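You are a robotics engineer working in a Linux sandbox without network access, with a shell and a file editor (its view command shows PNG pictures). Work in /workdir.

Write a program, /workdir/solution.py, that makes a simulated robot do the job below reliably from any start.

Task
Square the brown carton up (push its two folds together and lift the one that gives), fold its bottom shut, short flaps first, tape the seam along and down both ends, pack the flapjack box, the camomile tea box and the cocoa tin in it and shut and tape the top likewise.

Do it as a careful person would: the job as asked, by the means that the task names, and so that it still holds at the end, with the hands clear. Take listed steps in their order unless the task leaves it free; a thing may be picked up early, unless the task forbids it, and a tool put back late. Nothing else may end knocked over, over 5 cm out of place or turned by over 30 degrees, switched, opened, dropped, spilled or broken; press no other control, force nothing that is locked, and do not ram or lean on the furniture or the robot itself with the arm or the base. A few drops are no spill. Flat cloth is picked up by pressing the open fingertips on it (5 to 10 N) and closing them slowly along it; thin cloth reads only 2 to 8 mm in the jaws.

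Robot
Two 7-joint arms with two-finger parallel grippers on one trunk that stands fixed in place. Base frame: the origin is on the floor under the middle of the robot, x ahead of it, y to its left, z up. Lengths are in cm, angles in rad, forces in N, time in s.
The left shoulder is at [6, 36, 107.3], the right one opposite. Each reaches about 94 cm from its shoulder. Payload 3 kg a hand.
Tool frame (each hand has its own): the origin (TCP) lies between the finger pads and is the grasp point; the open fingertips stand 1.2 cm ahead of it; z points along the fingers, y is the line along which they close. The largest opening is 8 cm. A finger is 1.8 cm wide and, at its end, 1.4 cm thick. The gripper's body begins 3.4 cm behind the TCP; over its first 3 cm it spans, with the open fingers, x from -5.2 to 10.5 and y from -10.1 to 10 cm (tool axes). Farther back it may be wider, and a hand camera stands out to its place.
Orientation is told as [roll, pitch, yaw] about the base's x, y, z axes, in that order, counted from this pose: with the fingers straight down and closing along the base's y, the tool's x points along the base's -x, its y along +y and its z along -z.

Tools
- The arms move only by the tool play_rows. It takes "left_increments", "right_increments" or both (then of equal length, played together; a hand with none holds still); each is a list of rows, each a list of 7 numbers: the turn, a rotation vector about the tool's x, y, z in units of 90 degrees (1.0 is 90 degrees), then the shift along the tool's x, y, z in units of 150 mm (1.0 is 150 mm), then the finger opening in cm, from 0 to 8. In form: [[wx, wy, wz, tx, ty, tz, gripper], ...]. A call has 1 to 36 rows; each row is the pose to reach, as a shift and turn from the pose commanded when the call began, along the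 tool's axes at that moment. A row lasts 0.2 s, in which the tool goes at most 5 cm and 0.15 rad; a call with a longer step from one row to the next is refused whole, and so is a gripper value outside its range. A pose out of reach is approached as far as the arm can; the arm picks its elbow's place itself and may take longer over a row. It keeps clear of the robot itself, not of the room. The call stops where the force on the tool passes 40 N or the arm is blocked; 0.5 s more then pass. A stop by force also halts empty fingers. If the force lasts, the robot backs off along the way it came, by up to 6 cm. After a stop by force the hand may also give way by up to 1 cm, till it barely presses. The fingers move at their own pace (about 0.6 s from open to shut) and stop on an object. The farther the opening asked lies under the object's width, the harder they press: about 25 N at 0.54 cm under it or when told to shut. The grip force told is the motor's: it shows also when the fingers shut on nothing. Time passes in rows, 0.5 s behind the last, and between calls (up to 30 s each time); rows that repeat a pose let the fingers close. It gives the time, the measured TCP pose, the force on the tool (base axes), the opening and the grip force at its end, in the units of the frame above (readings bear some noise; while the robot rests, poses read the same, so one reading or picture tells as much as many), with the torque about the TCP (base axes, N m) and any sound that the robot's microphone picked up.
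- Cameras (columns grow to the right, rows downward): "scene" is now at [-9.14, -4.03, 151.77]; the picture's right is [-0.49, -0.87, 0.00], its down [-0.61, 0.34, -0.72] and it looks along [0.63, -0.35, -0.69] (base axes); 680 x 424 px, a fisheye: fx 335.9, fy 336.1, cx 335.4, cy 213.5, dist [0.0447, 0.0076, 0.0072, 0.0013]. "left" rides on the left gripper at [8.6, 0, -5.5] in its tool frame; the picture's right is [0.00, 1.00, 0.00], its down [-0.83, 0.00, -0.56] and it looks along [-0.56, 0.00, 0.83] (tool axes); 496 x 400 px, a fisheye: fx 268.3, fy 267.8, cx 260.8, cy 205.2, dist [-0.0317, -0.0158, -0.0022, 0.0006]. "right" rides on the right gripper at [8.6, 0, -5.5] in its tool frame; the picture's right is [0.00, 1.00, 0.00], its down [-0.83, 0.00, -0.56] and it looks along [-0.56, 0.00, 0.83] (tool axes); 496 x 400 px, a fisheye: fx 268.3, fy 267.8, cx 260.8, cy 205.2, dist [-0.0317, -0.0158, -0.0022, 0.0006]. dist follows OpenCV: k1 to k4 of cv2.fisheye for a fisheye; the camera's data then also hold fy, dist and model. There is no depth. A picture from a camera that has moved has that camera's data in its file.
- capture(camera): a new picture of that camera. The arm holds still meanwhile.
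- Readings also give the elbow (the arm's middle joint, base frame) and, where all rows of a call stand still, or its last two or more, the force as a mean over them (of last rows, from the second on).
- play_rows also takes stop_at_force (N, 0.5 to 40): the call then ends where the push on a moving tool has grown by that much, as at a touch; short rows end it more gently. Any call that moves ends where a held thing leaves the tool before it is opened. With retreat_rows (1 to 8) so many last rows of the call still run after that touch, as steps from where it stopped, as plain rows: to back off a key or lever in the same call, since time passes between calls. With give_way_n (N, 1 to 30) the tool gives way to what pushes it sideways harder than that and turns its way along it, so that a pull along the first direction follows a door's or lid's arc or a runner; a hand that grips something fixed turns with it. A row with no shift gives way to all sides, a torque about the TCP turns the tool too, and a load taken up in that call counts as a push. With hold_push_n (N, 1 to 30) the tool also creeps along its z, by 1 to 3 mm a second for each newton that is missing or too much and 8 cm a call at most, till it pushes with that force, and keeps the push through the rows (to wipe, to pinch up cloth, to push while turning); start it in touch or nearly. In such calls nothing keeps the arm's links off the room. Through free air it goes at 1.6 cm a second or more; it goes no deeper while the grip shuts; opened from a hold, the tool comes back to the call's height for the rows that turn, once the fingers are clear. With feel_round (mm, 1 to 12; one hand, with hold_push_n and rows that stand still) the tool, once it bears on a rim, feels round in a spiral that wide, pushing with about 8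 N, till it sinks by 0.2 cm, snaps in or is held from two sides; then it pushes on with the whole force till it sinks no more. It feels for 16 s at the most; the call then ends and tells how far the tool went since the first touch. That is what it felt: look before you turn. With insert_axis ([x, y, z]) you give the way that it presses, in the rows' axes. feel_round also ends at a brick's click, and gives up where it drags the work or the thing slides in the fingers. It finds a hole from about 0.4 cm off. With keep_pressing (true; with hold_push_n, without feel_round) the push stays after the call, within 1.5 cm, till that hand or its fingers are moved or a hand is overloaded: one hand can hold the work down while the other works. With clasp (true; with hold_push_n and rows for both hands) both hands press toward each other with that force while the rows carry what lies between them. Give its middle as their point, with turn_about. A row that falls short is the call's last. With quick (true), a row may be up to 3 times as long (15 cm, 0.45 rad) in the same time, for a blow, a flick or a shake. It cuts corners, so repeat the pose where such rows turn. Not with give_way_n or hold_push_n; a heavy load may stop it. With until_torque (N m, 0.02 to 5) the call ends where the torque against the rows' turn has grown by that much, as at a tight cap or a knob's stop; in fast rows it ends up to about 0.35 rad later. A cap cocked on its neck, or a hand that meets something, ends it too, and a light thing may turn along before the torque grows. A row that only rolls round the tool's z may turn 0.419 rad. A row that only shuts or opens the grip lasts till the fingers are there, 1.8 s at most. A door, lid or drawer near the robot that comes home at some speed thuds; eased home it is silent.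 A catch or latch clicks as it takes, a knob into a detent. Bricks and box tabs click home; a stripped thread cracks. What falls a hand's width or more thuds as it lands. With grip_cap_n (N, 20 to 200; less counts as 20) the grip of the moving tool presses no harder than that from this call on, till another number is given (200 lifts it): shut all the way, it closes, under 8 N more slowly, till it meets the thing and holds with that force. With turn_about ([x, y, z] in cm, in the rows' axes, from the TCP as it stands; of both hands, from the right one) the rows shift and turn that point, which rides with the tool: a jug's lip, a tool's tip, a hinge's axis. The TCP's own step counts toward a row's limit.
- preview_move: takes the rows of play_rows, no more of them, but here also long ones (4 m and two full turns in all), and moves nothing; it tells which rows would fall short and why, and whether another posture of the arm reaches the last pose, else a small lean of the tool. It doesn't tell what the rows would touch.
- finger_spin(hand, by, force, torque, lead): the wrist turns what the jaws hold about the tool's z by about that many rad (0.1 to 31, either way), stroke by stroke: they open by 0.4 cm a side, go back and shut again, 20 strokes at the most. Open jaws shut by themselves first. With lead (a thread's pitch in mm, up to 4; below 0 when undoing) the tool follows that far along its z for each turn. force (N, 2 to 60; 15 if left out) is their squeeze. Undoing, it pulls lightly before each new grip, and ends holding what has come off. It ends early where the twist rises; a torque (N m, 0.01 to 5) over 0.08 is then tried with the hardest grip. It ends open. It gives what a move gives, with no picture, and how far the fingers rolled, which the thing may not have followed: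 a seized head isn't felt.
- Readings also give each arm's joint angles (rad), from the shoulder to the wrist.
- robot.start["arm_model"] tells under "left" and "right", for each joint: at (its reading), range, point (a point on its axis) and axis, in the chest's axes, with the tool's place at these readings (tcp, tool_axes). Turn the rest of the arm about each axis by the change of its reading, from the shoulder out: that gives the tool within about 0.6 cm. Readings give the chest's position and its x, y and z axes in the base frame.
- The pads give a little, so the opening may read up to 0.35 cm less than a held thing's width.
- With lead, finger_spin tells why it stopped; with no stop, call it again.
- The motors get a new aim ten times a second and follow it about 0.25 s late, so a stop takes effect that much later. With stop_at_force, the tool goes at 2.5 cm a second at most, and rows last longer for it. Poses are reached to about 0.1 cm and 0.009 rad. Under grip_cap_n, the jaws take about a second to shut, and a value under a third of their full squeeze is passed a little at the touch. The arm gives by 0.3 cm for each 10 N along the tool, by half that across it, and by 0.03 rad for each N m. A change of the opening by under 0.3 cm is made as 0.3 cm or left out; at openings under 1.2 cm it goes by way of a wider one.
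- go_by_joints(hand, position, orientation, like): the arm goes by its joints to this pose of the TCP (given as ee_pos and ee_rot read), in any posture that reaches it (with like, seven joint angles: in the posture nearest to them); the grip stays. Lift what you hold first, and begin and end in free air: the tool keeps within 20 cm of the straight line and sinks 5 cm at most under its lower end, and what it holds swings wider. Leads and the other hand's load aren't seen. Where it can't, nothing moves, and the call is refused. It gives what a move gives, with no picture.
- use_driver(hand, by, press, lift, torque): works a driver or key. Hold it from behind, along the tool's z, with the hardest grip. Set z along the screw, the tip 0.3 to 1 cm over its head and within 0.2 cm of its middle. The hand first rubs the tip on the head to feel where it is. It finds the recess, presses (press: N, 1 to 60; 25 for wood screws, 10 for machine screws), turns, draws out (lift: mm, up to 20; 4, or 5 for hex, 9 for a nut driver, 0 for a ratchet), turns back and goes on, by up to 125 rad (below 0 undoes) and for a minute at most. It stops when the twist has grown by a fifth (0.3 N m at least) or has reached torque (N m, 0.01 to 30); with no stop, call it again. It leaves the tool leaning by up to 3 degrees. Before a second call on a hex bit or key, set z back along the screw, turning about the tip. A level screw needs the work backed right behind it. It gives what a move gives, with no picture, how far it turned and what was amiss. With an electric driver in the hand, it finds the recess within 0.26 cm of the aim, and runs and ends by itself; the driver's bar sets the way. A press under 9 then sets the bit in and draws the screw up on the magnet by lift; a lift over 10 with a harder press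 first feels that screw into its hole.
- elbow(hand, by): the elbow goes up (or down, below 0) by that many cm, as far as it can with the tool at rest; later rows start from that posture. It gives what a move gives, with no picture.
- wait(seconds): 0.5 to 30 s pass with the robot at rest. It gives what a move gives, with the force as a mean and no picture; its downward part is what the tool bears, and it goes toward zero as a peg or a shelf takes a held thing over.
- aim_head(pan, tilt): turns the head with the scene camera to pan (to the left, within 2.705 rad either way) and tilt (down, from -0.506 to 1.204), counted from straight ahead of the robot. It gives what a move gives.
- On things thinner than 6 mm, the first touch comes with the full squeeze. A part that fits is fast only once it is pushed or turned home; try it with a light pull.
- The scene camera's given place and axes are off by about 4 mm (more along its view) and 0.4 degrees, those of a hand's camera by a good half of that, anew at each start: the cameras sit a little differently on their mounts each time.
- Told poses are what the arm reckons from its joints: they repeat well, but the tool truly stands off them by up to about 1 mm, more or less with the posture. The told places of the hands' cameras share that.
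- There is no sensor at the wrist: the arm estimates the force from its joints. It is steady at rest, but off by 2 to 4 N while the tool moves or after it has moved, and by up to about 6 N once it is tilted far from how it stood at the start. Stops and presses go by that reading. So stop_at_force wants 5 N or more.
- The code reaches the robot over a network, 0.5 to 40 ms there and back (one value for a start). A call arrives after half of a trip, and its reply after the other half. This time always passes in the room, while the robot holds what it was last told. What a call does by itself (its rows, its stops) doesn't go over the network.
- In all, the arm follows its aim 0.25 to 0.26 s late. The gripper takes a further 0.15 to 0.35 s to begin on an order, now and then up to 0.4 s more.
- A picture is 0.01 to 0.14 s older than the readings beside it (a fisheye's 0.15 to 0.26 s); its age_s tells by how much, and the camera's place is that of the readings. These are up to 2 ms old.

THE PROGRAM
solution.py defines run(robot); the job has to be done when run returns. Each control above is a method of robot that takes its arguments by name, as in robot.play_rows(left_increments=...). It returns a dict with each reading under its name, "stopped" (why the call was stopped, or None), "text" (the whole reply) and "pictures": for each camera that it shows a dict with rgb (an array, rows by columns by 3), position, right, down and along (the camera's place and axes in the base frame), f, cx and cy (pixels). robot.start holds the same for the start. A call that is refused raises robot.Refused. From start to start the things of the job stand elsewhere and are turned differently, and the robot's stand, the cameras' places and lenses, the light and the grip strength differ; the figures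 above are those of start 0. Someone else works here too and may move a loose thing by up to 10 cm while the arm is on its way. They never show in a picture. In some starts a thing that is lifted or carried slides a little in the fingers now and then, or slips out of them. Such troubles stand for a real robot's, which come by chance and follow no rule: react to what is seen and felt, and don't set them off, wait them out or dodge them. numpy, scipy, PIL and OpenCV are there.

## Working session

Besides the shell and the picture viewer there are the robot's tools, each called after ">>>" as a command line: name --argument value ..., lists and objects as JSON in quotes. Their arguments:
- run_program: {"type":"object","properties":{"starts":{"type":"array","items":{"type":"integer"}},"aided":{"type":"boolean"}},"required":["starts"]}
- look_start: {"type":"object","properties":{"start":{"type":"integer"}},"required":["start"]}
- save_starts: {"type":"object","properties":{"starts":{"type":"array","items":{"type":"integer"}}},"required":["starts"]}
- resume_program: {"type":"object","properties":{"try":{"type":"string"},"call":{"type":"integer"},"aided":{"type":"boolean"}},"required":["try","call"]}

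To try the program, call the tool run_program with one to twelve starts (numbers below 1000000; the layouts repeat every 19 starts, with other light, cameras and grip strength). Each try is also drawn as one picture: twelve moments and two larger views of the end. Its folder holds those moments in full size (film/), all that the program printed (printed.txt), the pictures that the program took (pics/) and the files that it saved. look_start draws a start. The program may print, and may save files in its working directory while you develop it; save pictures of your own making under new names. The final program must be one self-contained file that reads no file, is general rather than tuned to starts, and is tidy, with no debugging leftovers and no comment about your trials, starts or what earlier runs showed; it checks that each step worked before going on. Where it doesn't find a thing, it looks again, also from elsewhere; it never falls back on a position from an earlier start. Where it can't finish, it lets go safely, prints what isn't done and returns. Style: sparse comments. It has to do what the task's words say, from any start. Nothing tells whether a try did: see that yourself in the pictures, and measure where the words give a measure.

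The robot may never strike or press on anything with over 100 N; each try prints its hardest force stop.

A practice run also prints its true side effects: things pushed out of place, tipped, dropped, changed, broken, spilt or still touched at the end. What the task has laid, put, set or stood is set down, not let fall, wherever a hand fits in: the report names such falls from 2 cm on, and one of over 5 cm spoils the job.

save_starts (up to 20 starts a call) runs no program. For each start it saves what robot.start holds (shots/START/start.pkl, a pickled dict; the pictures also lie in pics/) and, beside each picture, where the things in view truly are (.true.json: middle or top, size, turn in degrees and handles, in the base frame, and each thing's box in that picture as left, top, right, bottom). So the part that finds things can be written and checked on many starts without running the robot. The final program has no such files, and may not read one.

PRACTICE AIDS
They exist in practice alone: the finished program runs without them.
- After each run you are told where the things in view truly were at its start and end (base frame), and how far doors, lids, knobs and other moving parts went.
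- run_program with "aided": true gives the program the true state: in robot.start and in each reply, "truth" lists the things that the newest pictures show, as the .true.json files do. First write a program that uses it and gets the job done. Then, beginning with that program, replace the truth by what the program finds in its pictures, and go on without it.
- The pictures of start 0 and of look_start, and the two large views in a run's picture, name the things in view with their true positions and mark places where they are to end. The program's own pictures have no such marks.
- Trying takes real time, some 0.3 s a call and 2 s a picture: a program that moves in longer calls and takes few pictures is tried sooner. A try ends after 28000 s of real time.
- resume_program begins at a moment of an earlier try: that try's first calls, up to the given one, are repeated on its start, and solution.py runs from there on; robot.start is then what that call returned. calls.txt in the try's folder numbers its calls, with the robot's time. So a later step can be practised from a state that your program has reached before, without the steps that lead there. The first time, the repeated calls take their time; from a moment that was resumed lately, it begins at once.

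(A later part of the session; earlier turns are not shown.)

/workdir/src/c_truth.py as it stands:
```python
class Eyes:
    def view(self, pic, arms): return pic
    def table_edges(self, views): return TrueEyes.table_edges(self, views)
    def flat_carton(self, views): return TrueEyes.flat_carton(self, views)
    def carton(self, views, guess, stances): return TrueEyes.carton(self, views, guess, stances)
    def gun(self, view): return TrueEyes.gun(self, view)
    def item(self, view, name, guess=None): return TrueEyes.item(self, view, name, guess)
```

```bash
cd /workdir && cat src/c_see.py
```

```text
FINE = ((0.35, 2, 3.0), (0.17, 1.1, 1.2), (0.05, 0.3, 0.3))


def grid(*axes):
    return np.stack(np.meshgrid(*axes, indexing='ij'), -1).reshape(-1, len(axes))


def around(middle, reach, step):
    return middle + np.arange(-round(reach / step), round(reach / step) + 1) * step


def within(values, low, high, soft):
    """1 well inside a range and -1 well outside it."""
    return np.clip(np.minimum(values - low, high - values) / soft, -1, 1)


class View:
    """A fisheye picture, with its colours taken relative to the table's grey, and its edges."""

    def __init__(self, picture, arms):
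        self.picture, self.position = picture, V(*picture['position'])
        self.axes = np.column_stack([picture[k] for k in ('right', 'down', 'along')])
        rgb = cv2.GaussianBlur(picture['rgb'].astype(np.float32), (0, 0), 0.7)
        self.seen = self.uncovered(rgb, arms)
        logs = np.log(rgb + 8)
        table = grid(np.arange(54, 96), np.arange(-70, 31), [TABLE])
        greys = self.sample(logs, table)[0][self.sample(self.seen, table)[0] > 0.9]
        greys = greys[np.ptp(greys, axis=1) < 0.28]
        logs -= np.median(greys if len(greys) > 30 else logs[self.seen > 0], axis=0)
        self.light = logs[..., 1]
        self.red, self.blue = logs[..., 0] - self.light, logs[..., 2] - self.light
        dx, dy = (cv2.Sobel(np.log(rgb + 25), -1, *order, scale=1 / 8) for order in ((1, 0), (0, 1)))
        tensor = np.dstack([(dx * dx - dy * dy).sum(2), 2 * (dx * dy).sum(2), (dx * dx + dy * dy).sum(2)])
        self.edges = {}
        for blur, faint in ((0.3, 0.004), (1.2, 0.0015), (3.0, 0.0008)):
            smooth = cv2.GaussianBlur(tensor, (0, 0), blur)
            self.edges[blur] = np.dstack([smooth[..., :2] / (smooth[..., 2:] + faint), self.seen]) * self.seen[..., None]
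        self.colours = {name: layer * self.seen for name, layer in self.classify(tensor[..., 2]).items()}

    def classify(self, slope):
        red, blue, light = self.red, self.blue, self.light
        grey = within(np.hypot(red, blue), -1, 0.13, 0.05)
        busy = within(np.sqrt(cv2.GaussianBlur(slope, (0, 0), 1.5)), 0.05, 9, 0.02)
        bare = np.minimum.reduce([grey, -busy, within(light, -9, 0.3, 0.08)])
        board = np.minimum(within(red, 0.1, 0.65, 0.05), within(blue, -0.95, -0.16, 0.08))
        printed = np.minimum(np.minimum(-bare, -board), 0.3)
        return {'board': board, 'clear': -board, 'bare': bare, 'lid': np.minimum(grey, np.maximum(busy, -0.3)),
                'orange': np.minimum(within(red, 0.3, 0.6, 0.04), within(blue, -1.1, -0.42, 0.08)),
                'red': within(red, 0.58, 9, 0.1), 'metal': -bare * 0.3,
                TIN: np.maximum(printed, within(np.minimum(red, blue), 0.04, 9, 0.04)),
                FLAPJACK: np.maximum(printed, within(red, -9, -0.13, 0.06)),
                TEA: np.maximum(printed, np.minimum(within(blue, -9, -0.7, 0.15), within(red, 0, 0.33, 0.05)))}

    def pixels(self, points):
        x, y, z = np.moveaxis((points - self.position) @ self.axes, -1, 0).astype(np.float32)
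        radius, camera = np.hypot(x, y) + 1e-6, self.picture
        angle = np.minimum(np.arctan2(radius, z), 1.5)
        scale = angle * np.polyval([*camera['dist'][::-1], 1], angle * angle) / radius
        return np.stack([camera['f'] * x * scale + camera['cx'],
                         camera['fy'] * y * scale + camera['cy']], -1).astype(np.float32)

    def sample(self, layer, points):
        pixels = self.pixels(points)
        return cv2.remap(layer, pixels.reshape(-1, *pixels.shape[-2:]), None, cv2.INTER_LINEAR)

    def uncovered(self, rgb, arms):
        """Marks the pixels that show neither the hands nor the lens's rim."""
        dark = (cv2.blur(rgb.max(2), (5, 5)) < 12).astype(np.uint8)
        _, parts = cv2.connectedComponents(dark)
        seen = (~np.isin(parts, [p for p in parts[::len(parts) - 1, ::parts.shape[1] - 1].flat if p])).astype(np.float32)
        for hand in HANDS:
            pose, half = arms.measured(hand), arms.width(hand) / 2
            boxes = [((-2, 2), (k, k + 4.1), (-9, -3.3)) for k in np.linspace(-10.2, 6.1, 5)]
            for side in (1, -1):
                boxes += [((-1, 1), (side * (half - 0.1), side * (half + 1.6)), (-0.8, 1.3)),
                          ((-1.1, 1.1), (side * (half + 0.3), side * (half + 2.7)), (-3.4, -0.8))]
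            if np.linalg.norm(pose.p - self.position) > 12:
                boxes += [((-5, 5), (-5, 5), (-28, -5)), ((3, 10.5), (-1.5, 1.5), (-12, -4.5))]
            for box in boxes:
                points = pose.p + grid(*(np.linspace(*span, 3) for span in box)) @ pose.R.T
                if ((points - self.position) @ self.axes[:, 2]).min() > 0:
                    cv2.fillConvexPoly(seen, cv2.convexHull(self.pixels(points).astype(np.int32)), 0)
        return cv2.erode(seen, np.ones((5, 5)))


class Shape:
    """Sample points on a thing's faces and edges, in its own frame."""

    def __init__(self, spacing):
        self.spacing, self.faces, self.spots, self.edges = spacing, [], {}, []

    def steps(self, side, spacing):
        count = max(1, round(np.linalg.norm(side) / spacing))
        return (np.arange(count) + 0.5) / count

    def edge(self, start, side):
        self.edges += [(start + side * k, unit(side)) for k in self.steps(side, self.spacing / 2)]

    def paint(self, colour, corner, u, v):
        shares = grid(self.steps(u, self.spacing), self.steps(v, self.spacing))
        self.spots.setdefault(colour, []).extend(corner + shares @ np.array([u, v]))

    def face(self, colour, corner, u, v, edges='bt'):
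        """A parallelogram with some of its bottom, top, left and right edges."""
        self.faces.append((corner, np.linalg.inv(np.array([u, v, unit(np.cross(u, v))]))))
        self.paint(colour, corner, u, v)
        for name in edges:
            self.edge(*{'b': (corner, u), 't': (corner + v, u), 'l': (corner, v), 'r': (corner + u, v)}[name])

    def walls(self, colour, outline, side, edges='btl'):
        for p, q in zip(outline, np.roll(outline, -1, 0)):
            self.face(colour, p, q - p, side, edges)

    def box(self, colour, corner, u, v, w):
        self.walls(colour, [corner, corner + u, corner + u + v, corner + v], w)
        self.face(colour, corner + w, u, v, '')

    def ring(self, middle, radius):
        return [middle + toward(a) * radius for a in range(0, 360, 20)]

    def drum(self, colour, lid, foot, radius, height):
        self.walls(colour, self.ring(foot, radius), Z * height, 'bt')
        half = radius * 0.75
        self.face(lid, foot + V(-half, -half, height), X * 2 * half, Y * 2 * half, '')

    def apron(self, colour, outline):
        """The table round a footprint."""
        for p, q in zip(outline, np.roll(outline, -1, 0)):
            out = np.cross(unit(q - p), Z)
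            self.paint(colour, p + out * 0.5, q - p, out * self.spacing)

    def finish(self):
        self.corners, self.inverses = map(np.array, zip(*self.faces))
        self.edges = np.array(self.edges)
        self.spots = {colour: np.array(points) for colour, points in self.spots.items()}
        return self

    def visible(self, points, eye):
        start = (points[None] - self.corners[:, None]) @ self.inverses
        rays = eye - points
        rays = (rays / np.linalg.norm(rays, axis=1, keepdims=True)) @ self.inverses
        travel = -start[..., 2] / np.where(np.abs(rays[..., 2]) < 1e-6, 1e-6, rays[..., 2])
        hits = start[..., :2] + rays[..., :2] * travel[..., None]
        return ~((travel > 0.05) & (np.abs(hits - 0.5) < 0.5).all(-1)).any(0)

    def evidence(self, views, places, yaw, blur, from_above=False):
        """For each place, how well each edge sample and each face sample agrees with the pictures."""
        R, middle = rot(Z, yaw), places.mean(0)
        edges, colours = [], []
        for view in views:
            eye = Z * 999 if from_above else (view.position - middle) @ R
            points, tangents = np.moveaxis(self.edges[self.visible(self.edges[:, 0], eye)] @ R.T, 1, 0)
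            run = view.pixels(middle + points + tangents * 0.3) - view.pixels(middle + points)
            double = 2 * np.arctan2(run[:, 0], -run[:, 1])
            found = view.sample(view.edges[blur], places[:, None] + points)
            edges.append(found[..., 0] * np.cos(double) + found[..., 1] * np.sin(double) - 0.2 * found[..., 2])
            for colour, spots in self.spots.items():
                spots = spots[self.visible(spots, eye)]
                if len(spots):
                    colours.append(view.sample(view.colours[colour], places[:, None] + spots @ R.T))
        return np.hstack(edges), np.hstack(colours)

    def scores(self, views, places, yaw, blur, from_above=False):
        edges, colours = self.evidence(views, places, yaw, blur, from_above)
        return edges.mean(1) + colours.mean(1)

    def polish(self, views, place, yaw, rounds, turning=True):
        """Searches ever closer round a pose; a round is (step, turn, blur)."""
        for step, turn, blur in rounds:
            places = grid(around(place[0], 5 * step, step), around(place[1], 5 * step, step), [place[2]])
            yaws = around(yaw, 5 * turn, turn) if turning else [yaw]
            scores = np.array([self.scores(views, places, y, blur) for y in yaws])
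            i, j = np.unravel_index(scores.argmax(), scores.shape)
            place, yaw = places[j], yaws[i]
        return scores.max(), place, yaw

    def locate(self, views, places, yaws, tries, rounds=FINE):
        """The best pose, as (score, place, yaw), that grows out of one of the likeliest places."""
        if not len(places):
            return -1, None, None
        scores = np.array([self.scores(views, places, y, 3.0, np.ptp(places, axis=0).max() > 25) for y in yaws])
        fits = []
        for _ in range(tries):
            i, j = np.unravel_index(scores.argmax(), scores.shape)
            fits.append(self.polish(views, places[j], yaws[i], rounds, len(yaws) > 1))
            scores[:, np.linalg.norm(places - places[j], axis=1) < 3] = -9
        return max(fits, key=lambda fit: fit[0])


def rectangle(corner, u, v):
    return [corner, corner + u, corner + u + v, corner + v]


def item_shape(name, size, ground):
    shape, (length, width, height) = Shape(1.0), size
    if name == TIN and size == SIZES[TIN]:
        shape.drum(TIN, 'lid', V(0, 0, 0), width / 2, height)
        outline = shape.ring(V(0, 0, 0), width / 2 + 0.7)
    else:
        outline = rectangle(V(-length / 2, -width / 2, 0), X * length, Y * width)
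        shape.box(name, outline[0], X * length, Y * width, Z * height)
    shape.apron(ground, outline)
    return shape.finish()


def gun_shape(overturned):
    shape, roll = Shape(1.0), V(7.6, -2.5 if overturned else 2.5, 0.5)
    shape.box('red', V(-11.1, -1.1, 1.4), X * 12.3, Y * 2.2, Z * 3.0)
    shape.walls('orange', shape.ring(roll, 5.4), Z * 4.8, 'bt')
    shape.face('metal' if overturned else 'red', roll + V(-2.6, -2.6, 4.8), X * 5.2, Y * 5.2, '')
    if not overturned:
        shape.spots['orange'] += shape.ring(roll + Z * 4.8, 4.6)
        hub = shape.ring(roll + Z * 4.8, 3.8)
        for p, q in zip(hub, np.roll(hub, -1, 0)):
            shape.edge(p, q - p)
    return shape.finish()


def carton_shape(carton):
    shape, (co, si) = Shape(2.0), cs(carton.skew)
    length = X * 2 * (HALF_LENGTH + BOARD)
    if carton.stance == LYING:
        corner, depth = V(-HALF_LENGTH - BOARD, -WALL / 2 - FLAP, 0), Y * (WALL + 2 * FLAP)
        side = V(15 * co, 0, 15 * si + 2 * BOARD)
        if carton.skew < 5:
            shape.face('board', corner + V(BOARD, 0, 0.8), X * 37, depth, 'btlr')
            shape.apron('clear', rectangle(corner, X * 37.7, depth))
        else:
            shape.walls('board', rectangle(corner, length, side), depth)
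            shape.apron('clear', rectangle(corner, length, depth))
        return shape.finish()
    side = V(15 * co * (1 if carton.stance == BOTTOM_UP else -1), 15 * si + 2 * BOARD, 0)
    outline, height = rectangle(-(length + side) / 2, length, side), Z * (carton.rim - TABLE)
    shape.walls('board', outline, height)
    shape.apron('clear', outline)
    for name, p, q in zip(('right', 'far', 'left', 'near'), outline, np.roll(outline, -1, 0)):
        if name in carton.flaps:
            (co, si), way = cs(carton.flaps[name]), unit(q - p)
            inward = np.cross(Z, way)
            hinge = p + height + way * BOARD + inward * BOARD * (1 - co) + Z * BOARD * (si - (name not in HANDS))
            shape.face('board', hinge, q - p - way * 2 * BOARD, (Z * co + inward * si) * FLAP, 'tlr')
    return shape.finish()


class Eyes:
    """Finds the things in pictures by fitting their known shapes to edges and colours."""

    def view(self, picture, arms):
        return View(picture, arms)

    def likely_places(self, view, colour, height, step=1.0):
        places = grid(np.arange(42, 104, step), np.arange(-80, 56, step), [TABLE])
        rays = places - view.position
        places = places[np.hypot(rays[:, 0], rays[:, 1]) < -1.6 * rays[:, 2]]
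        spread = cv2.dilate(view.colours[colour], np.ones((7, 7)))
        return places[view.sample(spread, places + Z * height)[0] > 0.6]

    def table_edges(self, views):
        """The x of the table's front edge and the y of its left one."""
        view = views[0]
        xs, ys = np.arange(42, 59, 0.2), np.arange(28, 60, 0.2)
        light = np.median(view.sample(view.light, grid(xs, np.arange(-10, 28), [TABLE]).reshape(len(xs), -1, 3)), 1)
        front = xs[2 + np.argmax(light[4:] - light[:-4])]
        light = np.median(view.sample(view.light, grid(np.arange(57, 85), ys, [TABLE]).reshape(-1, len(ys), 3)), 0)
        return front, ys[3 + np.argmax(light[:-4] - light[4:] > 0.15)]

    def fit_item(self, view, name, places, ground):
        size = SIZES[name]
        yaws = [0] if name == TIN else range(0, 180, 12)
        self.score, place, yaw = item_shape(name, size, ground).locate([view], places, yaws, 6 if name == TIN else 3)
        if self.score > 0.48:
            lid = place + grid(around(0, size[0] / 2, 0.3), around(0, size[1] / 2, 0.3), [size[2]]) @ rot(Z, yaw).T
            if name == TIN or (view.sample(view.colours[name], lid) > 0.6).mean() > 0.08:
                return Block(place, yaw, size, name)
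        return None

    def item(self, view, name):
        return self.fit_item(view, name, self.likely_places(view, 'lid' if name == TIN else name, 5), 'bare')

    def packed(self, view, name, carton):
        """The item's pose if it lies in the carton."""
        for floor in (4.7, 0.5) if name == TEA else (0.5,):
            places = carton.place + grid(around(0, 9, 1), around(0, 5, 1), [floor]) @ rot(Z, carton.yaw).T
            item = self.fit_item(view, name, places, 'board')
            if item:
                return item
        return None

    def gun(self, view):
        places = self.likely_places(view, 'red', 4.4)
        fits = [(*gun_shape(overturned).locate([view], places, range(-180, 180, 10), 2), overturned)
                for overturned in (False, True)]
        self.score, place, yaw, overturned = max(fits, key=lambda fit: fit[0])
        return Gun(place, wrap(yaw), overturned) if self.score > 0.55 else None

    def flat_carton(self, views):
        places = grid(np.arange(50, 92, 1.5), np.arange(-45, 15, 1.5), [TABLE])
        self.score, place, yaw = carton_shape(Carton(LYING, None, 0, 2)).locate(views, places, range(-160, -19, 6), 2)
        return Carton(LYING, place, yaw, 2) if self.score > 1.1 else None

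    def carton(self, views, guess, stances):
        places = grid(around(guess.place[0], 12, 1.5), around(guess.place[1], 12, 1.5), [TABLE])
        fits = []
        for stance in stances:
            starts = []
            for skew in (2, 25, 45, 65, 87) if stance == LYING else (87,):
                shape = carton_shape(Carton(stance, None, 0, skew))
                score, place, yaw = shape.locate(views, places, around(guess.yaw, 42, 7), 1, FINE[:1])
                starts.append((score, Carton(stance, place, yaw, skew)))
            fits.append(self.refine(views, max(starts, key=lambda fit: fit[0])[1]))
        self.score, box = max(fits, key=lambda fit: fit[0])
        return box if self.score > 0.85 else None

    def refine(self, views, box):
        """Fits the flaps, the skew and the pose in turn."""
        for step, rounds in ((3, FINE[:2]), (1.5, FINE[1:])):
            for side in ('right', 'left', 'far', 'near') if box.stance != LYING else ():
                angles = np.arange(-72, 94, step)
                box = self.likeliest(views, [replace(box, flaps={**box.flaps, side: a}) for a in angles])
            box = self.likeliest(views, [replace(box, skew=a) for a in around(box.skew, 4 * step, step / 2) if a > 0])
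            score, box.place, box.yaw = carton_shape(box).polish(views, box.place, box.yaw, rounds)
        return score, box

    def untaped(self, views, carton):
        """How many cm of the seam and of its two ends show no tape."""
        s, t, top = carton.along, carton.across, at_height(carton.place, carton.rim + BOARD)
        spots = [(top + s * k, Z) for k in range(-10, 11)]
        spots += [(top + s * end * 11.35 - Z * k, s * end) for end in (1, -1) for k in (1.5, 2.5, 3.5)]
        bare = 0
        for spot, normal in spots:
            view = max(views, key=lambda v: unit(v.position - spot) @ normal)
            tint = view.sample(view.red - view.blue, spot + V(-5, -1, 1, 5)[:, None] * t)[0]
            bare += tint[1:3].min() - tint[::3].mean() < 0.15
        return bare

    def likeliest(self, views, boxes):
        def support(box):
            edges, colours = carton_shape(box).evidence(views, box.place[None], box.yaw, 1.2)
            return edges.sum() + np.minimum(colours, 0).sum()

        return max(boxes, key=support)
```

```bash
cd /workdir && cat src/z_dev.py mk.py; cat dev/v.py; cat dev/pv.py
```

```text
import pickle, os, time, traceback
np.set_printoptions(precision=1, suppress=True)
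say = print


def print(*a):
    with open('log.txt', 'a') as f: say(*a, file=f)
    if str(a[0]).startswith(('Trouble', 'FAILED', 'DONE', 'Not done')): say(JOB.robot.n, ' '.join(map(str, a))[:90])


def facts(views):
    T = {}
    for v in views:
        v = v if isinstance(v, dict) else v.pic
        T.update({t['name'].replace('brown carton ', ''): t for t in v.get('truth', [])})
    return T


class TrueEyes:
    def table_edges(self, views):
        p = views[0] if isinstance(views[0], dict) else views[0].pic
        def prof(P):
            d = P - p['position']; x, y, z = d @ p['right'], d @ p['down'], d @ p['along']
            r = np.hypot(x, y); t = np.arctan2(r, z); k = p['dist']
            s = t * (1 + k[0]*t**2 + k[1]*t**4 + k[2]*t**6 + k[3]*t**8) / r
            g = cv2.remap(p['rgb'], (p['f']*x*s+p['cx']).astype('f4'), (p['fy']*y*s+p['cy']).astype('f4'), 1).astype(float).mean(2)
            return np.log(np.median(g, 1))
        xs = np.arange(43, 58, .2); ys = np.arange(28, 60, .2)
        g = prof(np.stack(np.broadcast_arrays(xs[:, None], np.arange(-10, 28, .5)[None], 74.), -1)); f = xs[2:-2][np.argmax(g[4:]-g[:-4])]
        g = prof(np.stack(np.broadcast_arrays(np.arange(57, 85, .5)[None], ys[:, None], 74.), -1)); l = ys[2:-2][np.argmax((g[:-4]-g[4:]) > 0.15)+1]
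        return f, l

    def flat_carton(self, views):
        c = TrueEyes.carton(self, views, None, [LYING])
        return c

    def carton(self, views, guess, stances):
        T = facts(views)
        if TRUTH and 'brown carton' not in T: T = {**facts([JOB.arms.picture('scene')]), **T}
        c = T.get('brown carton')
        if not c: return None
        skew = next((T[k]['now'] if 'back' not in k else 180 - T[k]['now'] for k in ('left wall', 'right wall', 'back wall') if k in T), 87)
        p = V(*c['centre'][:2], TABLE)
        if c['tilt'] < 30: return Carton(LYING, p, c['yaw'], skew)
        up = c['centre'][2] < 83
        a = toward(c['yaw']); n = toward(c['yaw'] + (-90 if up else 90))
        M = p + a * 7.5 * cs(skew)[0] + n * 7.67
        end = 'top' if up else 'bottom'
        names = dict(right='front', left='back', near='right' if up else 'left', far='left' if up else 'right')
        flaps = {k: T.get(f'{v} {end} flap', {}).get('now', 90) for k, v in names.items()}
        return Carton(UPRIGHT if up else BOTTOM_UP, M, wrap(c['yaw'] + 180 * up), skew, flaps)

    def gun(self, view):
        g = facts([view]).get('red tape gun')
        if not g: return None
        u = toward(g['yaw']); v = toward(g['yaw'] + 90); c = V(*g['centre'][:2], TABLE)
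        over = (V(*g['handles'][0]) - c) @ v > 0
        return Gun(c - 4.2 * u + (1.5 if over else -1.5) * v, g['yaw'], bool(over))

    def item(self, view, name, guess=None):
        t = facts([view]).get(name)
        if not t: return None
        L, W, H = SIZES[name]
        if 45 < t['tilt'] < 135: W, H = H, W
        return Block(V(*t['centre'][:2], TABLE), t['yaw'], (L, W, H), name)


class Counting:
    def __init__(self, robot, n):
        self.r, self.n, self.Refused, self.start, self.stage = robot, n, robot.Refused, robot.start, ''
    def __getattr__(self, name):
        def call(**kw):
            self.n += 1
            out = getattr(self.r, name)(**kw)
            if name == 'capture':
                pic = out['pictures'][kw['camera']]; pic['truth'] = out.get('truth', [])
                pic['camera'], pic['call'], pic['stage'] = kw['camera'], self.n, self.stage
                pic['reply'] = {k: v for k, v in JOB.arms.reply.items() if k.startswith(('left_', 'right_'))}
                pic['guess'] = repr(JOB.carton)
                pickle.dump({**pic, 'rgb': cv2.imencode('.png', pic['rgb'])[1]}, open('%03d_%s.pkl' % (self.n, kw['camera']), 'wb'))
            elif 'out of reach' in out['text']:
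                print('  SHORT', self.n, [l[:20] + l[55:] for l in out['text'].split('\n') if 'out of reach' in l])
            if name == 'play_rows' and TRACE[0] <= self.n <= TRACE[1]:
                self.n += 1; c = TrueEyes.carton(None, [self.r.capture(camera='scene')], None, None)
                print('   T', self.n, [f.name + ':%d' % f.lineno for f in traceback.extract_stack() if f.name not in ('move', 'play', 'both', 'call', 'travel')][-1], brief(c), V(*out['left_contact_force']), V(*out['right_contact_force']))
            if name != 'capture' and out['stopped'] and 'as was asked' not in out['stopped']: print('  STOP', self.n, out['stopped'][:110])
            return out
        return call


def brief(x):
    if isinstance(x, Carton): return '%s (%.1f,%.1f) %.1f sk%.0f %s' % (x.stance, *x.place[:2], x.yaw, x.skew, ' '.join('%s%.0f' % (k[0], v) for k, v in x.flaps.items()))
    if isinstance(x, Gun): return '(%.1f,%.1f) %.1f %s' % (*x.place[:2], x.yaw, 'OVER' if x.overturned else '')
    if isinstance(x, Block): return '%s (%.1f,%.1f) %.0f h%.1f' % (x.name[:4], *x.place[:2], x.yaw, x.size[2])
    return str(np.round(x, 1) if isinstance(x, tuple) else x)


def logged(name):
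    f = getattr(Eyes, name)
    def g(self, *a, **k):
        t0 = time.process_time(); out = f(self, *a, **k); extra = ''
        first = a[0] if isinstance(a[0], list) else [a[0]]
        if facts(first) and not TRUTH and hasattr(TrueEyes, name): extra = ' | true ' + brief(getattr(TrueEyes, name)(self, *a, **k))
        print(' ', JOB.robot.n, name, '%.2f' % getattr(self, 'score', 0), brief(out) if out is None or not isinstance(out, (int, np.integer)) else out, extra, '%.0fs' % (time.process_time() - t0) if time.process_time() - t0 > 3 else '')
        return out
    setattr(Eyes, name, g)


def note(self, way, top, s):
    A = self.arms; m = A.measured('right'); q = m.p + m.R @ rot(Y, -GUN_PITCH) @ ROLLER - top; F = A.force('right')
    T = rot(Y, GUN_PITCH) @ m.R.T @ V(*A.reply['right_torque'])
    snd = ' '.join(l for l in A.reply['text'].split('\n') if 'heard' in l)
    print('    %.1f,%.1f,%d d%.2f,%.2f F%.0f,%.0f T%.2f w%.2f L%.0f %s' % (*way, q @ s - way[0], q[2] - way[1], F @ s, F[2], T[2], A.width('right'), A.force('left')[2], 'r' * snd.count('rip') + 'S' * snd.count('snap')))


def run(robot):
    global JOB
    for n in ('table_edges', 'flat_carton', 'carton', 'gun', 'item', 'untaped', 'packed'):
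        if hasattr(Eyes, n): logged(n)
    Job.note = note
    recover = Job.recover
    def rec(job, trouble, *a):
        print('  at', job.robot.n, [f.name + ':%d' % f.lineno for f in traceback.extract_tb(trouble.__traceback__)][:6], job.arms.force('left'), job.arms.force('right'), job.arms.width('left'), job.arms.width('right'), job.arms.aim['left'].p, job.arms.aim['right'].p)
        job.robot.capture(camera='scene'); recover(job, trouble, *a)
    Job.recover = rec
    grip = Arms.grip
    def gr(A, hand, *a, **k):
        try: grip(A, hand, *a, **k)
        finally: print('    grip', hand, A.width(hand), A.reply[hand + '_grip_force'])
    Arms.grip = gr
    JOB = job = Job(Counting(robot, RESUME['call'] if RESUME else 0))
    first = 0
    if RESUME:
        first = RESUME['stage']
        for k, v in eval(RESUME['state'], {**globals(), 'array': np.array, 'np': np}).items(): setattr(job, k, v)
        for h in HANDS: job.arms.aim[h].gap = job.arms.width(h) if job.arms.width(h) < 7.7 else 8.0
    for i, (name, step) in enumerate(job.steps()):
        if i < first or i > LAST: continue
        job.robot.stage = name
        with np.printoptions(precision=3):
            state = repr({k: v for k, v in vars(job).items() if k not in ('robot', 'arms', 'eyes', 'views', 'lookouts', 'unload')})
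        open('stages.txt', 'a').write(repr(dict(stage=i, call=job.robot.n, state=state)) + '\n')
        print('==', i, name, job.robot.n)
        for attempt in range(TRIES):
            try:
                step(); break
            except (Trouble, robot.Refused) as trouble:
                job.recover(trouble)
        else:
            print('FAILED', name); return
    print('DONE', job.robot.n)
import sys, argparse
p=argparse.ArgumentParser(); p.add_argument('--truth',action='store_true'); p.add_argument('--resume',nargs=2); p.add_argument('--last',type=int,default=99); p.add_argument('--tries',type=int,default=3); p.add_argument('--final',action='store_true'); p.add_argument('--extra'); p.add_argument('--trace',nargs=2,type=int,default=[0,0])
a=p.parse_args(); R=lambda f: open('/workdir/src/'+f).read()
s=R('a_base.py')+R('b_things.py')+R('c_truth.py' if a.truth else 'c_see.py')+R('d_job.py')
if a.final: s+=R('e_run.py')
else:
    res=None
    if a.resume:
        res=[r for r in map(eval,open(f'/workdir/runs/{a.resume[0]}/stages.txt')) if r['stage']==int(a.resume[1])][0]; print('resume at call',res['call'])
    s+=f'TRACE, TRUTH, RESUME, LAST, TRIES = {a.trace}, {a.truth}, {res!r}, {a.last}, {a.tries}\n'+R('z_dev.py')
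    if a.extra: s+=open(a.extra).read()
open('/workdir/solution.py','w').write(s); compile(s,'solution.py','exec')
import sys, glob, pickle, os, cv2, numpy as np
from PIL import Image, ImageDraw
def loadp(f):
    p=pickle.load(open(f,'rb'))
    if 'rgb' in p: p['rgb']=cv2.imdecode(p['rgb'],1)
    else:
        d=os.path.dirname(f); A=sorted(glob.glob(d+'/*.pkl')); B=[b for b in sorted(glob.glob(d+'/pics/*.png')) if not os.path.basename(b).startswith('000')]
        p['rgb']=np.array(Image.open(B[A.index(f)]).convert('RGB'))
    return p
def find(run,n): return glob.glob(f'/workdir/runs/{run}*/{int(n):03d}_*.pkl')[0]
def tile(ims,cols,sc=1.0,out='/tmp/a.png',labels=None):
    ims=[Image.fromarray(i).resize((int(i.shape[1]*sc),int(i.shape[0]*sc)),Image.LANCZOS) for i in ims]
    w=max(i.width for i in ims); h=max(i.height for i in ims)
    M=Image.new('RGB',(w*cols,h*((len(ims)+cols-1)//cols)))
    for k,im in enumerate(ims):
        if labels: ImageDraw.Draw(im).text((3,3),labels[k],fill=(255,255,0))
        M.paste(im,((k%cols)*w,(k//cols)*h))
    M.save(out)
if __name__=='__main__':
    if os.path.exists('/tmp/a.png'): os.remove('/tmp/a.png')
    ims=[];L=[]
    for a in sys.argv[3:]:
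        if ':' in a: run,a=a.split(':')
        if a[0]=='f': im=np.array(Image.open(glob.glob(f'/workdir/runs/{run}*/film/{int(a[1:]):02d}_*')[0]).convert('RGB')); im=cv2.resize(im,(496,im.shape[0]*496//im.shape[1]),interpolation=cv2.INTER_AREA)
        else:
            p=loadp(find(run,a)); im=p['rgb'][24:,100:596] if p['camera']=='scene' else p['rgb'][::-1,::-1]
        ims.append(np.ascontiguousarray(im)); L.append(run+':'+a)
    tile(ims,int(sys.argv[1]),float(sys.argv[2]),labels=L)
import sys,glob,pickle,os,time,json; sys.path.insert(0,'/workdir/dev')
from v import loadp,find,tile
R_=lambda f: open('/workdir/src/'+f).read()
exec(R_('a_base.py')+R_('b_things.py')+R_('c_see.py'))
TRUTH=False
exec(R_('z_dev.py').split('class Counting')[0].replace('def print(','def _print(')); exec('def brief'+R_('z_dev.py').split('def brief')[1].split('def logged')[0])
class FA(Arms):
    def __init__(self,r): self.reply=r
def mk(f):
    p=loadp(f); v=View(p,FA(p['reply'])); v.pic=p; v.file=f; return v
def files(pat): return sorted(glob.glob('/workdir/runs/'+pat))
TE=TrueEyes()
EY=Eyes()
def draw(v,shape,place,yaw,im=None,col=(0,255,0)):
    im=v.pic['rgb'].copy() if im is None else im; R=rot(Z,yaw); P=shape.edges[:,0]; P=P[shape.visible(P,(v.position-place)@R)]
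    for x,y in v.pixels(place+P@R.T): cv2.circle(im,(int(x*16),int(y*16)),10,col,-1,cv2.LINE_AA,4)
    return im
def up(im): return np.ascontiguousarray(im[::-1,::-1])
def truth_at(v):
    return v
```

```bash
cd /workdir && sed -i 's/tint\[::3\].mean() < 0.15/tint[::3].mean() < 0.08/' src/c_see.py && python mk.py --tries 3
```

```text
(no output)
```

>>> run_program --starts '[2]' --aided true

```text
start 2: the program crashed; ended at 6 s after 5 calls; force stops 0; side effects: none; picture: runs/061_start2/film.png
truly, at the start (base frame, cm): brown carton middle [68.2, -26.1, 74.2], turned -61.0 degrees; flapjack box middle [71.5, -3.9, 76.1], turned -164.0 degrees; brown carton inside top [63.8, -28.5, 81.8], turned -61.0 degrees; camomile tea box middle [80.5, 12.3, 76.4], turned -65.0 degrees; cocoa tin middle [67.8, 16.7, 76.8], turned 122.0 degrees; brown carton left bottom flap middle [58.6, -27.5, 74.8], turned to 0.0 degrees (shut 90.0, open 0.0); brown carton front bottom flap middle [60.0, -30.7, 74.2], turned to 0.0 degrees (shut 90.0, open 0.0); brown carton back bottom flap middle [67.3, -43.8, 75.1], turned to 0.0 degrees (shut 90.0, open 0.0); brown carton left wall middle [66.4, -23.1, 74.8], turned to 2.0 degrees (shut 90.0, open 0.0); brown carton back wall middle [75.5, -39.2, 75.1], turned to 178.0 degrees (shut 90.0, open 0.0); brown carton left top flap middle [74.3, -18.6, 74.8], turned to 0.0 degrees (shut 90.0, open 0.0); brown carton front top flap middle [76.3, -21.5, 74.2], turned to 0.0 degrees (shut 90.0, open 0.0)
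truly, at the end (base frame, cm): brown carton middle [68.2, -26.1, 74.2], turned -61.0 degrees; flapjack box middle [71.5, -3.9, 76.1], turned -164.0 degrees; brown carton inside top [63.8, -28.5, 81.8], turned -61.0 degrees; camomile tea box middle [80.5, 12.3, 76.4], turned -65.0 degrees; cocoa tin middle [67.8, 16.7, 76.8], turned 122.0 degrees; brown carton back bottom flap middle [67.3, -43.8, 75.1], turned to 0.0 degrees (shut 90.0, open 0.0); brown carton front bottom flap middle [60.0, -30.7, 74.2], turned to 0.0 degrees (shut 90.0, open 0.0); brown carton left bottom flap middle [58.6, -27.5, 74.8], turned to 0.0 degrees (shut 90.0, open 0.0); brown carton back wall middle [75.5, -39.2, 75.1], turned to 178.0 degrees (shut 90.0, open 0.0); brown carton left wall middle [66.4, -23.1, 74.8], turned to 2.0 degrees (shut 90.0, open 0.0)
truly, parts that move: brown carton left bottom flap turns from 90 (shut) to 0 (open) degrees: 0 at the start, 0 to 0 on the way, 0 at the end; brown carton front bottom flap turns from 90 (shut) to 0 (open) degrees: 0 at the start, 0 to 0 on the way, 0 at the end; brown carton back bottom flap turns from 90 (shut) to 0 (open) degrees: 0 at the start, 0 to 0 on the way, 0 at the end; brown carton left wall turns from 90 (shut) to 0 (open) degrees: 2 at the start, 2 to 2 on the way, 2 at the end; brown carton back wall turns from 90 (shut) to 0 (open) degrees: 178 at the start, 178 to 178 on the way, 178 at the end; brown carton left top flap turns from 90 (shut) to 0 (open) degrees: 0 at the start, 0 to 0 on the way, 0 at the end; brown carton front top flap turns from 90 (shut) to 0 (open) degrees: 0 at the start, 0 to 0 on the way, 0 at the end
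Traceback (most recent call last):
  File "solution.py", line 1590, in run
    step(); break
    ~~~~^^
  File "solution.py", line 783, in survey
    self.front, self.left_edge = self.eyes.table_edges(views)
                                 ~~~~~~~~~~~~~~~~~~~~~^^^^^^^
  File "solution.py", line 1547, in g
    if facts(first) and not TRUTH and hasattr(TrueEyes, name): extra = ' | true ' + brief(getattr(TrueEyes, name)(self, *a, **k))
       ~~~~~^^^^^^^
  File "solution.py", line 1458, in facts
    v = v if isinstance(v, dict) else v.pic
                                      ^^^^^
AttributeError: 'View' object has no attribute 'pic'
```

```bash
cd /workdir && sed -i 's/else v\.pic$/else v.picture/; s/views\[0\]\.pic$/views[0].picture/' src/z_dev.py && grep -n "\.pic\b" src/z_dev.py; python mk.py --tries 3
```

```text
(no output)
```

>>> run_program --starts '[2]' --aided true

```text
start 2: the program ran to its end; ended at 1050 s after 476 calls; force stops 1, the hardest at 40 N; side effects: none; picture: runs/062_start2/film.png
truly, at the start (base frame, cm): brown carton middle [68.2, -26.1, 74.2], turned -61.0 degrees; flapjack box middle [71.5, -3.9, 76.1], turned -164.0 degrees; brown carton inside top [63.8, -28.5, 81.8], turned -61.0 degrees; camomile tea box middle [80.5, 12.3, 76.4], turned -65.0 degrees; cocoa tin middle [67.8, 16.7, 76.8], turned 122.0 degrees; brown carton left bottom flap middle [58.6, -27.5, 74.8], turned to 0.0 degrees (shut 90.0, open 0.0); brown carton front bottom flap middle [60.0, -30.7, 74.2], turned to 0.0 degrees (shut 90.0, open 0.0); brown carton back bottom flap middle [67.3, -43.8, 75.1], turned to 0.0 degrees (shut 90.0, open 0.0); brown carton left wall middle [66.4, -23.1, 74.8], turned to 2.0 degrees (shut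 90.0, open 0.0); brown carton back wall middle [75.5, -39.2, 75.1], turned to 178.0 degrees (shut 90.0, open 0.0); brown carton left top flap middle [74.3, -18.6, 74.8], turned to 0.0 degrees (shut 90.0, open 0.0); brown carton front top flap middle [76.3, -21.5, 74.2], turned to 0.0 degrees (shut 90.0, open 0.0)
truly, at the end (base frame, cm): brown carton middle [58.5, -9.8, 79.7], turned 153.0 degrees; brown carton right top flap middle [55.3, 0.7, 84.9], turned to 89.9 degrees (shut 90.0, open 0.0); brown carton back top flap middle [63.2, 0.8, 85.3], turned to 90.2 degrees (shut 90.0, open 0.0); brown carton back wall middle [65.0, 4.1, 79.7], turned to 92.5 degrees (shut 90.0, open 0.0); brown carton right wall middle [51.8, 2.3, 79.7], turned to 87.5 degrees (shut 90.0, open 0.0); brown carton front top flap middle [60.3, -6.4, 85.3], turned to 90.2 degrees (shut 90.0, open 0.0); brown carton left top flap middle [68.3, -6.3, 84.9], turned to 89.9 degrees (shut 90.0, open 0.0)
truly, parts that move: brown carton left bottom flap turns from 90 (shut) to 0 (open) degrees: 0 at the start, 0 to 110.7 on the way, 89.7 at the end; brown carton front bottom flap turns from 90 (shut) to 0 (open) degrees: 0 at the start, -1.5 to 90.3 on the way, 90 at the end; brown carton back bottom flap turns from 90 (shut) to 0 (open) degrees: 0 at the start, -4.3 to 90.3 on the way, 90 at the end; brown carton left wall turns from 90 (shut) to 0 (open) degrees: 2 at the start, 2 to 90.8 on the way, 87.5 at the end; brown carton back wall turns from 90 (shut) to 0 (open) degrees: 178 at the start, 89.2 to 178 on the way, 92.5 at the end; brown carton left top flap turns from 90 (shut) to 0 (open) degrees: 0 at the start, -1 to 112.2 on the way, 89.9 at the end; brown carton front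 top flap turns from 90 (shut) to 0 (open) degrees: 0 at the start, -114.1 to 90.3 on the way, 90.2 at the end; brown carton back top flap turns from 90 (shut) to 0 (open) degrees: 0 at the start, -112.8 to 90.3 on the way, 90.2 at the end
34 Trouble: a thing slipped out of the left hand
250 Trouble: stopped in row 6 (left hand): the held thing left the tool; the commanded pose is
389 Trouble: stopped in row 2 (right hand): the force on the tool passed its limit at 40 N (th
476 DONE 476
```

```bash
cd /workdir && cat runs/062_start2/log.txt | cut -c1-190
```

```text
== 0 look round 0
  5 table_edges 0.00 [52.2 39.6]  | true [52.4 39.6] 
  5 flat_carton 1.32 lying (67.9,-26.1) -60.8 sk2   | true lying (68.2,-26.1) -61.0 sk2  
  5 gun 1.03 (82.7,-65.8) 8.0   | true None 
  5 item 0.71 coco (67.4,16.9) 0 h5.6  | true coco (67.8,16.7) 122 h5.6 
  5 item 0.79 flap (71.3,-3.8) 17 h4.2  | true flap (71.5,-3.9) -164 h4.2 
  5 item 0.81 camo (79.8,12.3) 115 h4.8  | true camo (80.5,12.3) -65 h4.8 
== 1 clear the table 5
  9 item 0.87 coco (67.7,16.6) 0 h5.6  | true coco (67.8,16.7) 122 h5.6 
    grip left 5.37 21.3
  19 item 0.90 camo (80.3,12.2) 114 h4.8  | true camo (80.5,12.3) -65 h4.8 
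    grip left 5.08 21.3
  29 item 0.71 flap (71.4,-3.9) 16 h4.2  | true flap (71.5,-3.9) -164 h4.2 
    grip left 4.59 21.5
  STOP 33 stopped in row 21 (left hand): the held thing left the tool; the commanded pose is now the measured one
  at 33 ['clear_table:899', 'park:868', 'set_aside:885', 'play:175', 'check_holds:192'] [-1.5 -1.5 -0.6] [-0.4  0.3 -0.6] 0.0 7.99 [59.4 31.2 79.8] [ 56.  -42.  108.1]
Trouble: a thing slipped out of the left hand
  39 item 0.86 flap (58.7,31.6) 89 h4.2  | true flap (59.0,31.6) 89 h4.2 
== 2 square the carton up 39
  42 flat_carton 1.33 lying (67.8,-26.6) -60.6 sk2   | true lying (68.2,-26.1) -61.0 sk2  
  49 flat_carton 1.32 lying (61.5,-11.1) -61.1 sk2   | true lying (62.0,-10.6) -61.0 sk2  
  56 flat_carton 1.32 lying (65.9,-10.4) -93.1 sk2   | true lying (66.6,-9.9) -94.0 sk2  
  81 carton 1.14 lying (67.8,-8.7) -85.3 sk85   | true lying (67.9,-8.5) -86.0 sk86  4s
    grip right 0.32 21.4
  94 carton 1.19 bottom up (66.6,-9.7) -90.3 sk83 r-4 l2 f50 n4  | true bottom up (66.3,-9.4) -90.0 sk84 r1 l-3 n0 f48 4s
== 3 stand it in place 94
  98 carton 1.26 bottom up (66.4,-9.7) -89.5 sk82 r-2 l-2 f50 n2  | true bottom up (66.3,-9.4) -90.0 sk84 r1 l-3 n0 f48 3s
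    grip right 0.32 21.0
  109 carton 1.26 bottom up (61.9,-3.4) -28.9 sk83 r-2 l-4 f51 n-4  | true bottom up (61.7,-3.2) -28.0 sk83 r-0 l-4 n0 f47 
== 4 shut and tape the bottom 109
  113 carton 1.26 bottom up (61.9,-3.4) -29.4 sk84 r0 l-2 f51 n2  | true bottom up (61.7,-3.2) -28.0 sk83 r-0 l-4 n0 f47 3s
  121 carton 1.22 bottom up (62.5,-3.0) -34.7 sk88 r2 l2 f90 n-4  | true bottom up (62.3,-2.7) -34.0 sk87 r-0 l-1 n0 f96 3s
  131 carton 1.26 bottom up (63.1,-2.7) -36.6 sk88 r-2 l0 f57 n78  | true bottom up (62.9,-2.5) -36.0 sk87 r-1 l-1 n73 f54 
  151 carton 1.19 bottom up (64.9,-3.0) -42.2 sk87 r93 l93 f92 n92  | true bottom up (64.6,-2.8) -42.0 sk88 r90 l90 n90 f90 
  156 gun 1.16 (83.0,-65.4) 8.0   | true (82.7,-65.0) 7.0  
    grip right 2.19 20.9
  167 gun 0.73 (66.0,-44.1) -100.0   | true (66.3,-43.9) -100.0  
    grip right 2.19 21.0
    14.0,-5.0,-70 d0.02,-0.12 F-1,-4 T-0.25 w2.19 L16 
    11.6,-5.0,-70 d0.32,0.02 F6,-5 T-0.49 w2.19 L21 
    11.6,-3.5,-74 d0.26,0.04 F7,-5 T-0.72 w2.19 L22 r
    11.6,-2.0,-78 d0.27,0.05 F6,-5 T-0.46 w2.19 L21 
    11.6,-0.1,-82 d0.30,-0.06 F7,-4 T-0.39 w2.19 L21 r
    10.7,1.1,0 d-0.16,0.02 F-1,-6 T-0.06 w2.19 L19 
    10.1,2.0,2 d0.04,0.04 F1,-5 T-0.06 w2.19 L20 
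    3.0,0.6,2 d0.05,0.36 F1,3 T0.04 w2.19 L17 rr
    -4.0,0.6,2 d0.01,0.36 F0,5 T-0.00 w2.19 L12 rr
    -10.5,0.6,2 d0.01,0.38 F2,4 T0.04 w2.19 L12 rr
    -12.3,0.8,2 d-0.14,-0.06 F-2,-4 T0.02 w2.19 L13 
    -13.9,-0.3,82 d0.02,-0.20 F-1,-5 T0.09 w2.32 L13 
    -12.0,-4.8,82 d-0.27,-0.06 F-5,-4 T0.40 w2.32 L12 r
    -12.0,-4.8,60 d-0.03,0.16 F-2,-6 T0.30 w2.32 L14 
    -12.0,-4.8,45 d0.02,0.11 F-1,-5 T0.16 w2.32 L12 
    -12.0,-4.8,38 d-0.11,0.15 F-3,-6 T0.28 w2.32 L12 
    -12.0,-4.8,32 d-0.36,0.01 F-5,-5 T0.60 w2.32 L12 S
    -14.0,-4.8,36 d-0.04,0.07 F-1,-5 T0.13 w2.32 L12 
  212 carton 1.15 bottom up (65.0,-3.3) -41.9 sk89 r93 l93 f90 n90  | true bottom up (64.8,-2.9) -41.0 sk88 r90 l90 n90 f90 
  212 untaped 1.15 0  
== 5 turn the carton over 212
  216 carton 1.15 bottom up (64.9,-3.2) -41.9 sk89 r93 l93 f90 n90  | true bottom up (64.8,-2.9) -41.0 sk88 r90 l90 n90 f90 6s
== 6 open its top 226
  230 carton 1.27 upright (62.5,-3.2) -28.8 sk86 r2 l4 f2 n0  | true upright (62.3,-3.2) -28.0 sk87 r-1 l1 n-0 f0 
  237 carton 1.25 upright (62.5,-3.4) -27.9 sk88 r-60 l-58 f2 n0  | true upright (62.3,-3.1) -28.0 sk87 r-58 l-57 n-0 f0 
== 7 pack the three things 237
  241 carton 1.22 upright (62.5,-3.3) -27.6 sk89 r-58 l-56 f3 n-2  | true upright (62.3,-3.1) -28.0 sk87 r-58 l-57 n-0 f0 
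  245 item 1.03 coco (68.6,31.2) 0 h5.6  | true coco (68.7,31.0) 91 h5.6 
    grip left 5.32 20.9
  STOP 249 stopped in row 6 (left hand): the held thing left the tool; the commanded pose is now the measured one
  at 249 ['pack:1395', 'put_in:1368', 'play:177', 'require:24'] [-0.9 -0.9  1.9] [ 1.   0.2 -0.6] 3.16 7.97 [72.1 23.7 86.5] [ 55.9 -42.  108. ]
Trouble: stopped in row 6 (left hand): the held thing left the tool; the commanded pose is now the measured one
  256 packed -0.67 None  
  259 item 0.82 coco (70.3,26.6) 0 h5.6  | true coco (70.6,26.7) 69 h5.6 
  263 carton 1.25 upright (62.6,-3.4) -27.9 sk88 r-58 l-58 f3 n0  | true upright (62.3,-3.1) -28.0 sk87 r-58 l-57 n-0 f0 
  267 item 0.93 coco (70.5,26.8) 0 h5.6  | true coco (70.6,26.7) 69 h5.6 
    grip left 5.32 20.9
  279 packed 0.55 coco (56.9,1.1) 0 h5.6  
  283 carton 1.24 upright (62.8,-3.4) -27.9 sk88 r-58 l-57 f2 n-3  | true upright (62.6,-3.3) -28.0 sk87 r-57 l-56 n-0 f-1 
  287 item 0.82 flap (58.9,31.7) 89 h4.2  | true flap (59.0,31.6) 89 h4.2 
    grip left 4.59 21.5
  298 packed 0.89 flap (62.8,-4.2) 64 h4.2  
  302 carton 1.20 upright (62.8,-3.3) -27.3 sk88 r-60 l-54 f2 n-3  | true upright (62.5,-3.1) -27.0 sk87 r-57 l-56 n1 f-1 
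  306 item 0.80 camo (78.0,31.1) 90 h4.8  | true camo (78.3,31.0) -89 h4.8 
    grip left 5.05 20.9
  317 packed 1.29 camo (62.8,-3.4) 63 h4.8  
== 8 raise the top flaps 317
  321 carton 1.15 upright (62.8,-3.3) -26.7 sk89 r-56 l-54 f2 n-3  | true upright (62.5,-3.1) -27.0 sk87 r-57 l-56 n1 f-1 
  328 carton 1.17 upright (62.8,-3.4) -28.4 sk86 r2 l2 f-3 n2  | true upright (62.5,-3.1) -27.0 sk87 r-2 l-1 n1 f-1 
== 9 shut and tape the top 328
  332 carton 1.15 upright (62.8,-3.4) -28.1 sk87 r2 l-2 f3 n2  | true upright (62.5,-3.1) -27.0 sk87 r-2 l-1 n1 f-1 
  342 carton 1.19 upright (63.0,-3.2) -27.0 sk87 r0 l0 f60 n2  | true upright (62.8,-3.0) -26.0 sk87 r-2 l-1 n1 f56 
  352 carton 1.13 upright (63.0,-3.5) -26.4 sk88 r2 l2 f63 n58  | true upright (62.8,-3.3) -26.0 sk87 r-2 l-1 n55 f56 
  372 carton 1.21 upright (62.2,-2.9) -26.7 sk86 r93 l92 f93 n88  | true upright (61.8,-2.7) -27.0 sk88 r90 l90 n90 f90 
  377 gun 0.73 (65.8,-44.0) -99.5   | true (66.2,-43.9) -100.0  
    grip right 2.19 20.6
    14.0,-4.6,-66 d0.04,-0.10 F-1,-4 T-0.42 w2.19 L17 
    11.6,-4.6,-66 d0.27,0.04 F9,-3 T-0.72 w2.19 L22 
    11.6,-3.6,-70 d0.23,-0.12 F8,-5 T-0.84 w2.24 L22 
  STOP 388 stopped in row 2 (right hand): the force on the tool passed its limit at 40 N (the readings are from after the
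  at 388 ['run:1590', '<lambda>:1440', 'seal:1283', 'run_tape:1242', 'roll:1228', 'move:195'] [-3.4  1.5  2.6] [ 0.5  2.  -4.2] 2.51 2.24 [56.1 -0.2 87.2] [ 89.3 -16.6  84.6]
Trouble: stopped in row 2 (right hand): the force on the tool passed its limit at 40 N (the readings are from after the stop); the commanded pose is now the measured one
  402 carton 1.20 upright (62.0,-2.9) -27.2 sk88 r93 l93 f92 n92  | true upright (61.8,-2.7) -27.0 sk88 r89 l89 n90 f90 
  402 untaped 1.20 23  
  407 carton 1.21 upright (62.2,-3.1) -26.9 sk86 r93 l93 f93 n90  | true upright (61.8,-2.7) -27.0 sk88 r90 l90 n90 f90 
  412 gun 0.72 (66.0,-43.9) -98.9   | true (66.5,-43.7) -100.0  
    grip right 2.19 20.9
    14.0,-4.6,-66 d-0.14,-0.15 F-1,-4 T-0.26 w2.19 L16 
    11.5,-4.6,-66 d0.35,-0.02 F8,-3 T-0.69 w2.19 L19 
    11.5,-3.6,-70 d0.29,-0.16 F7,-3 T-0.70 w2.21 L18 
    11.5,-2.4,-75 d0.34,-0.01 F6,-0 T-0.61 w2.21 L18 r
    11.5,-1.0,-79 d0.36,-0.01 F10,-3 T-0.46 w2.21 L19 r
    11.5,-0.1,-81 d0.40,-0.10 F9,-6 T-0.44 w2.21 L19 
    10.6,1.1,0 d-0.01,0.05 F-1,-5 T-0.09 w2.19 L18 
    10.0,2.0,2 d-0.05,0.01 F-0,-6 T-0.00 w2.19 L18 
    3.0,0.6,2 d0.12,0.34 F2,3 T-0.01 w2.19 L18 rr
    -4.0,0.6,2 d0.15,0.37 F0,4 T0.05 w2.19 L11 rr
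    -10.5,0.6,2 d0.20,0.36 F2,6 T-0.04 w2.19 L11 rr
    -12.3,0.8,2 d-0.24,0.04 F-2,-0 T0.46 w2.19 L11 
    -13.9,-0.3,82 d0.08,-0.26 F-1,-5 T0.38 w2.38 L12 
    -12.3,-4.8,82 d-0.18,-0.01 F-8,-5 T0.48 w2.40 L12 rrS
    -12.3,-4.8,60 d0.08,0.10 F-0,-6 T0.04 w2.40 L11 
    -12.3,-4.8,45 d0.22,0.18 F-1,-5 T0.07 w2.40 L11 
    -12.3,-4.8,38 d0.21,0.11 F-1,-4 T0.05 w2.40 L11 
    -12.3,-4.8,32 d0.08,0.21 F-2,-2 T0.26 w2.40 L12 
    -12.3,-4.8,26 d-0.38,0.29 F-9,0 T0.59 w2.40 L11 
    -14.3,-4.8,36 d0.07,0.05 F0,-5 T0.08 w2.38 L11 
  458 carton 1.18 upright (61.9,-3.0) -27.7 sk88 r93 l93 f90 n90  | true upright (61.7,-2.8) -27.0 sk88 r90 l90 n90 f90 
  458 untaped 1.18 0  
== 10 put the tape gun back 458
  464 gun 0.79 (65.9,-44.3) -100.0   | true (66.3,-44.2) -100.0  
    grip right 2.19 21.0
  475 gun 1.06 (83.0,-65.5) 8.3   | true (82.7,-65.2) 8.0  
DONE 476
```

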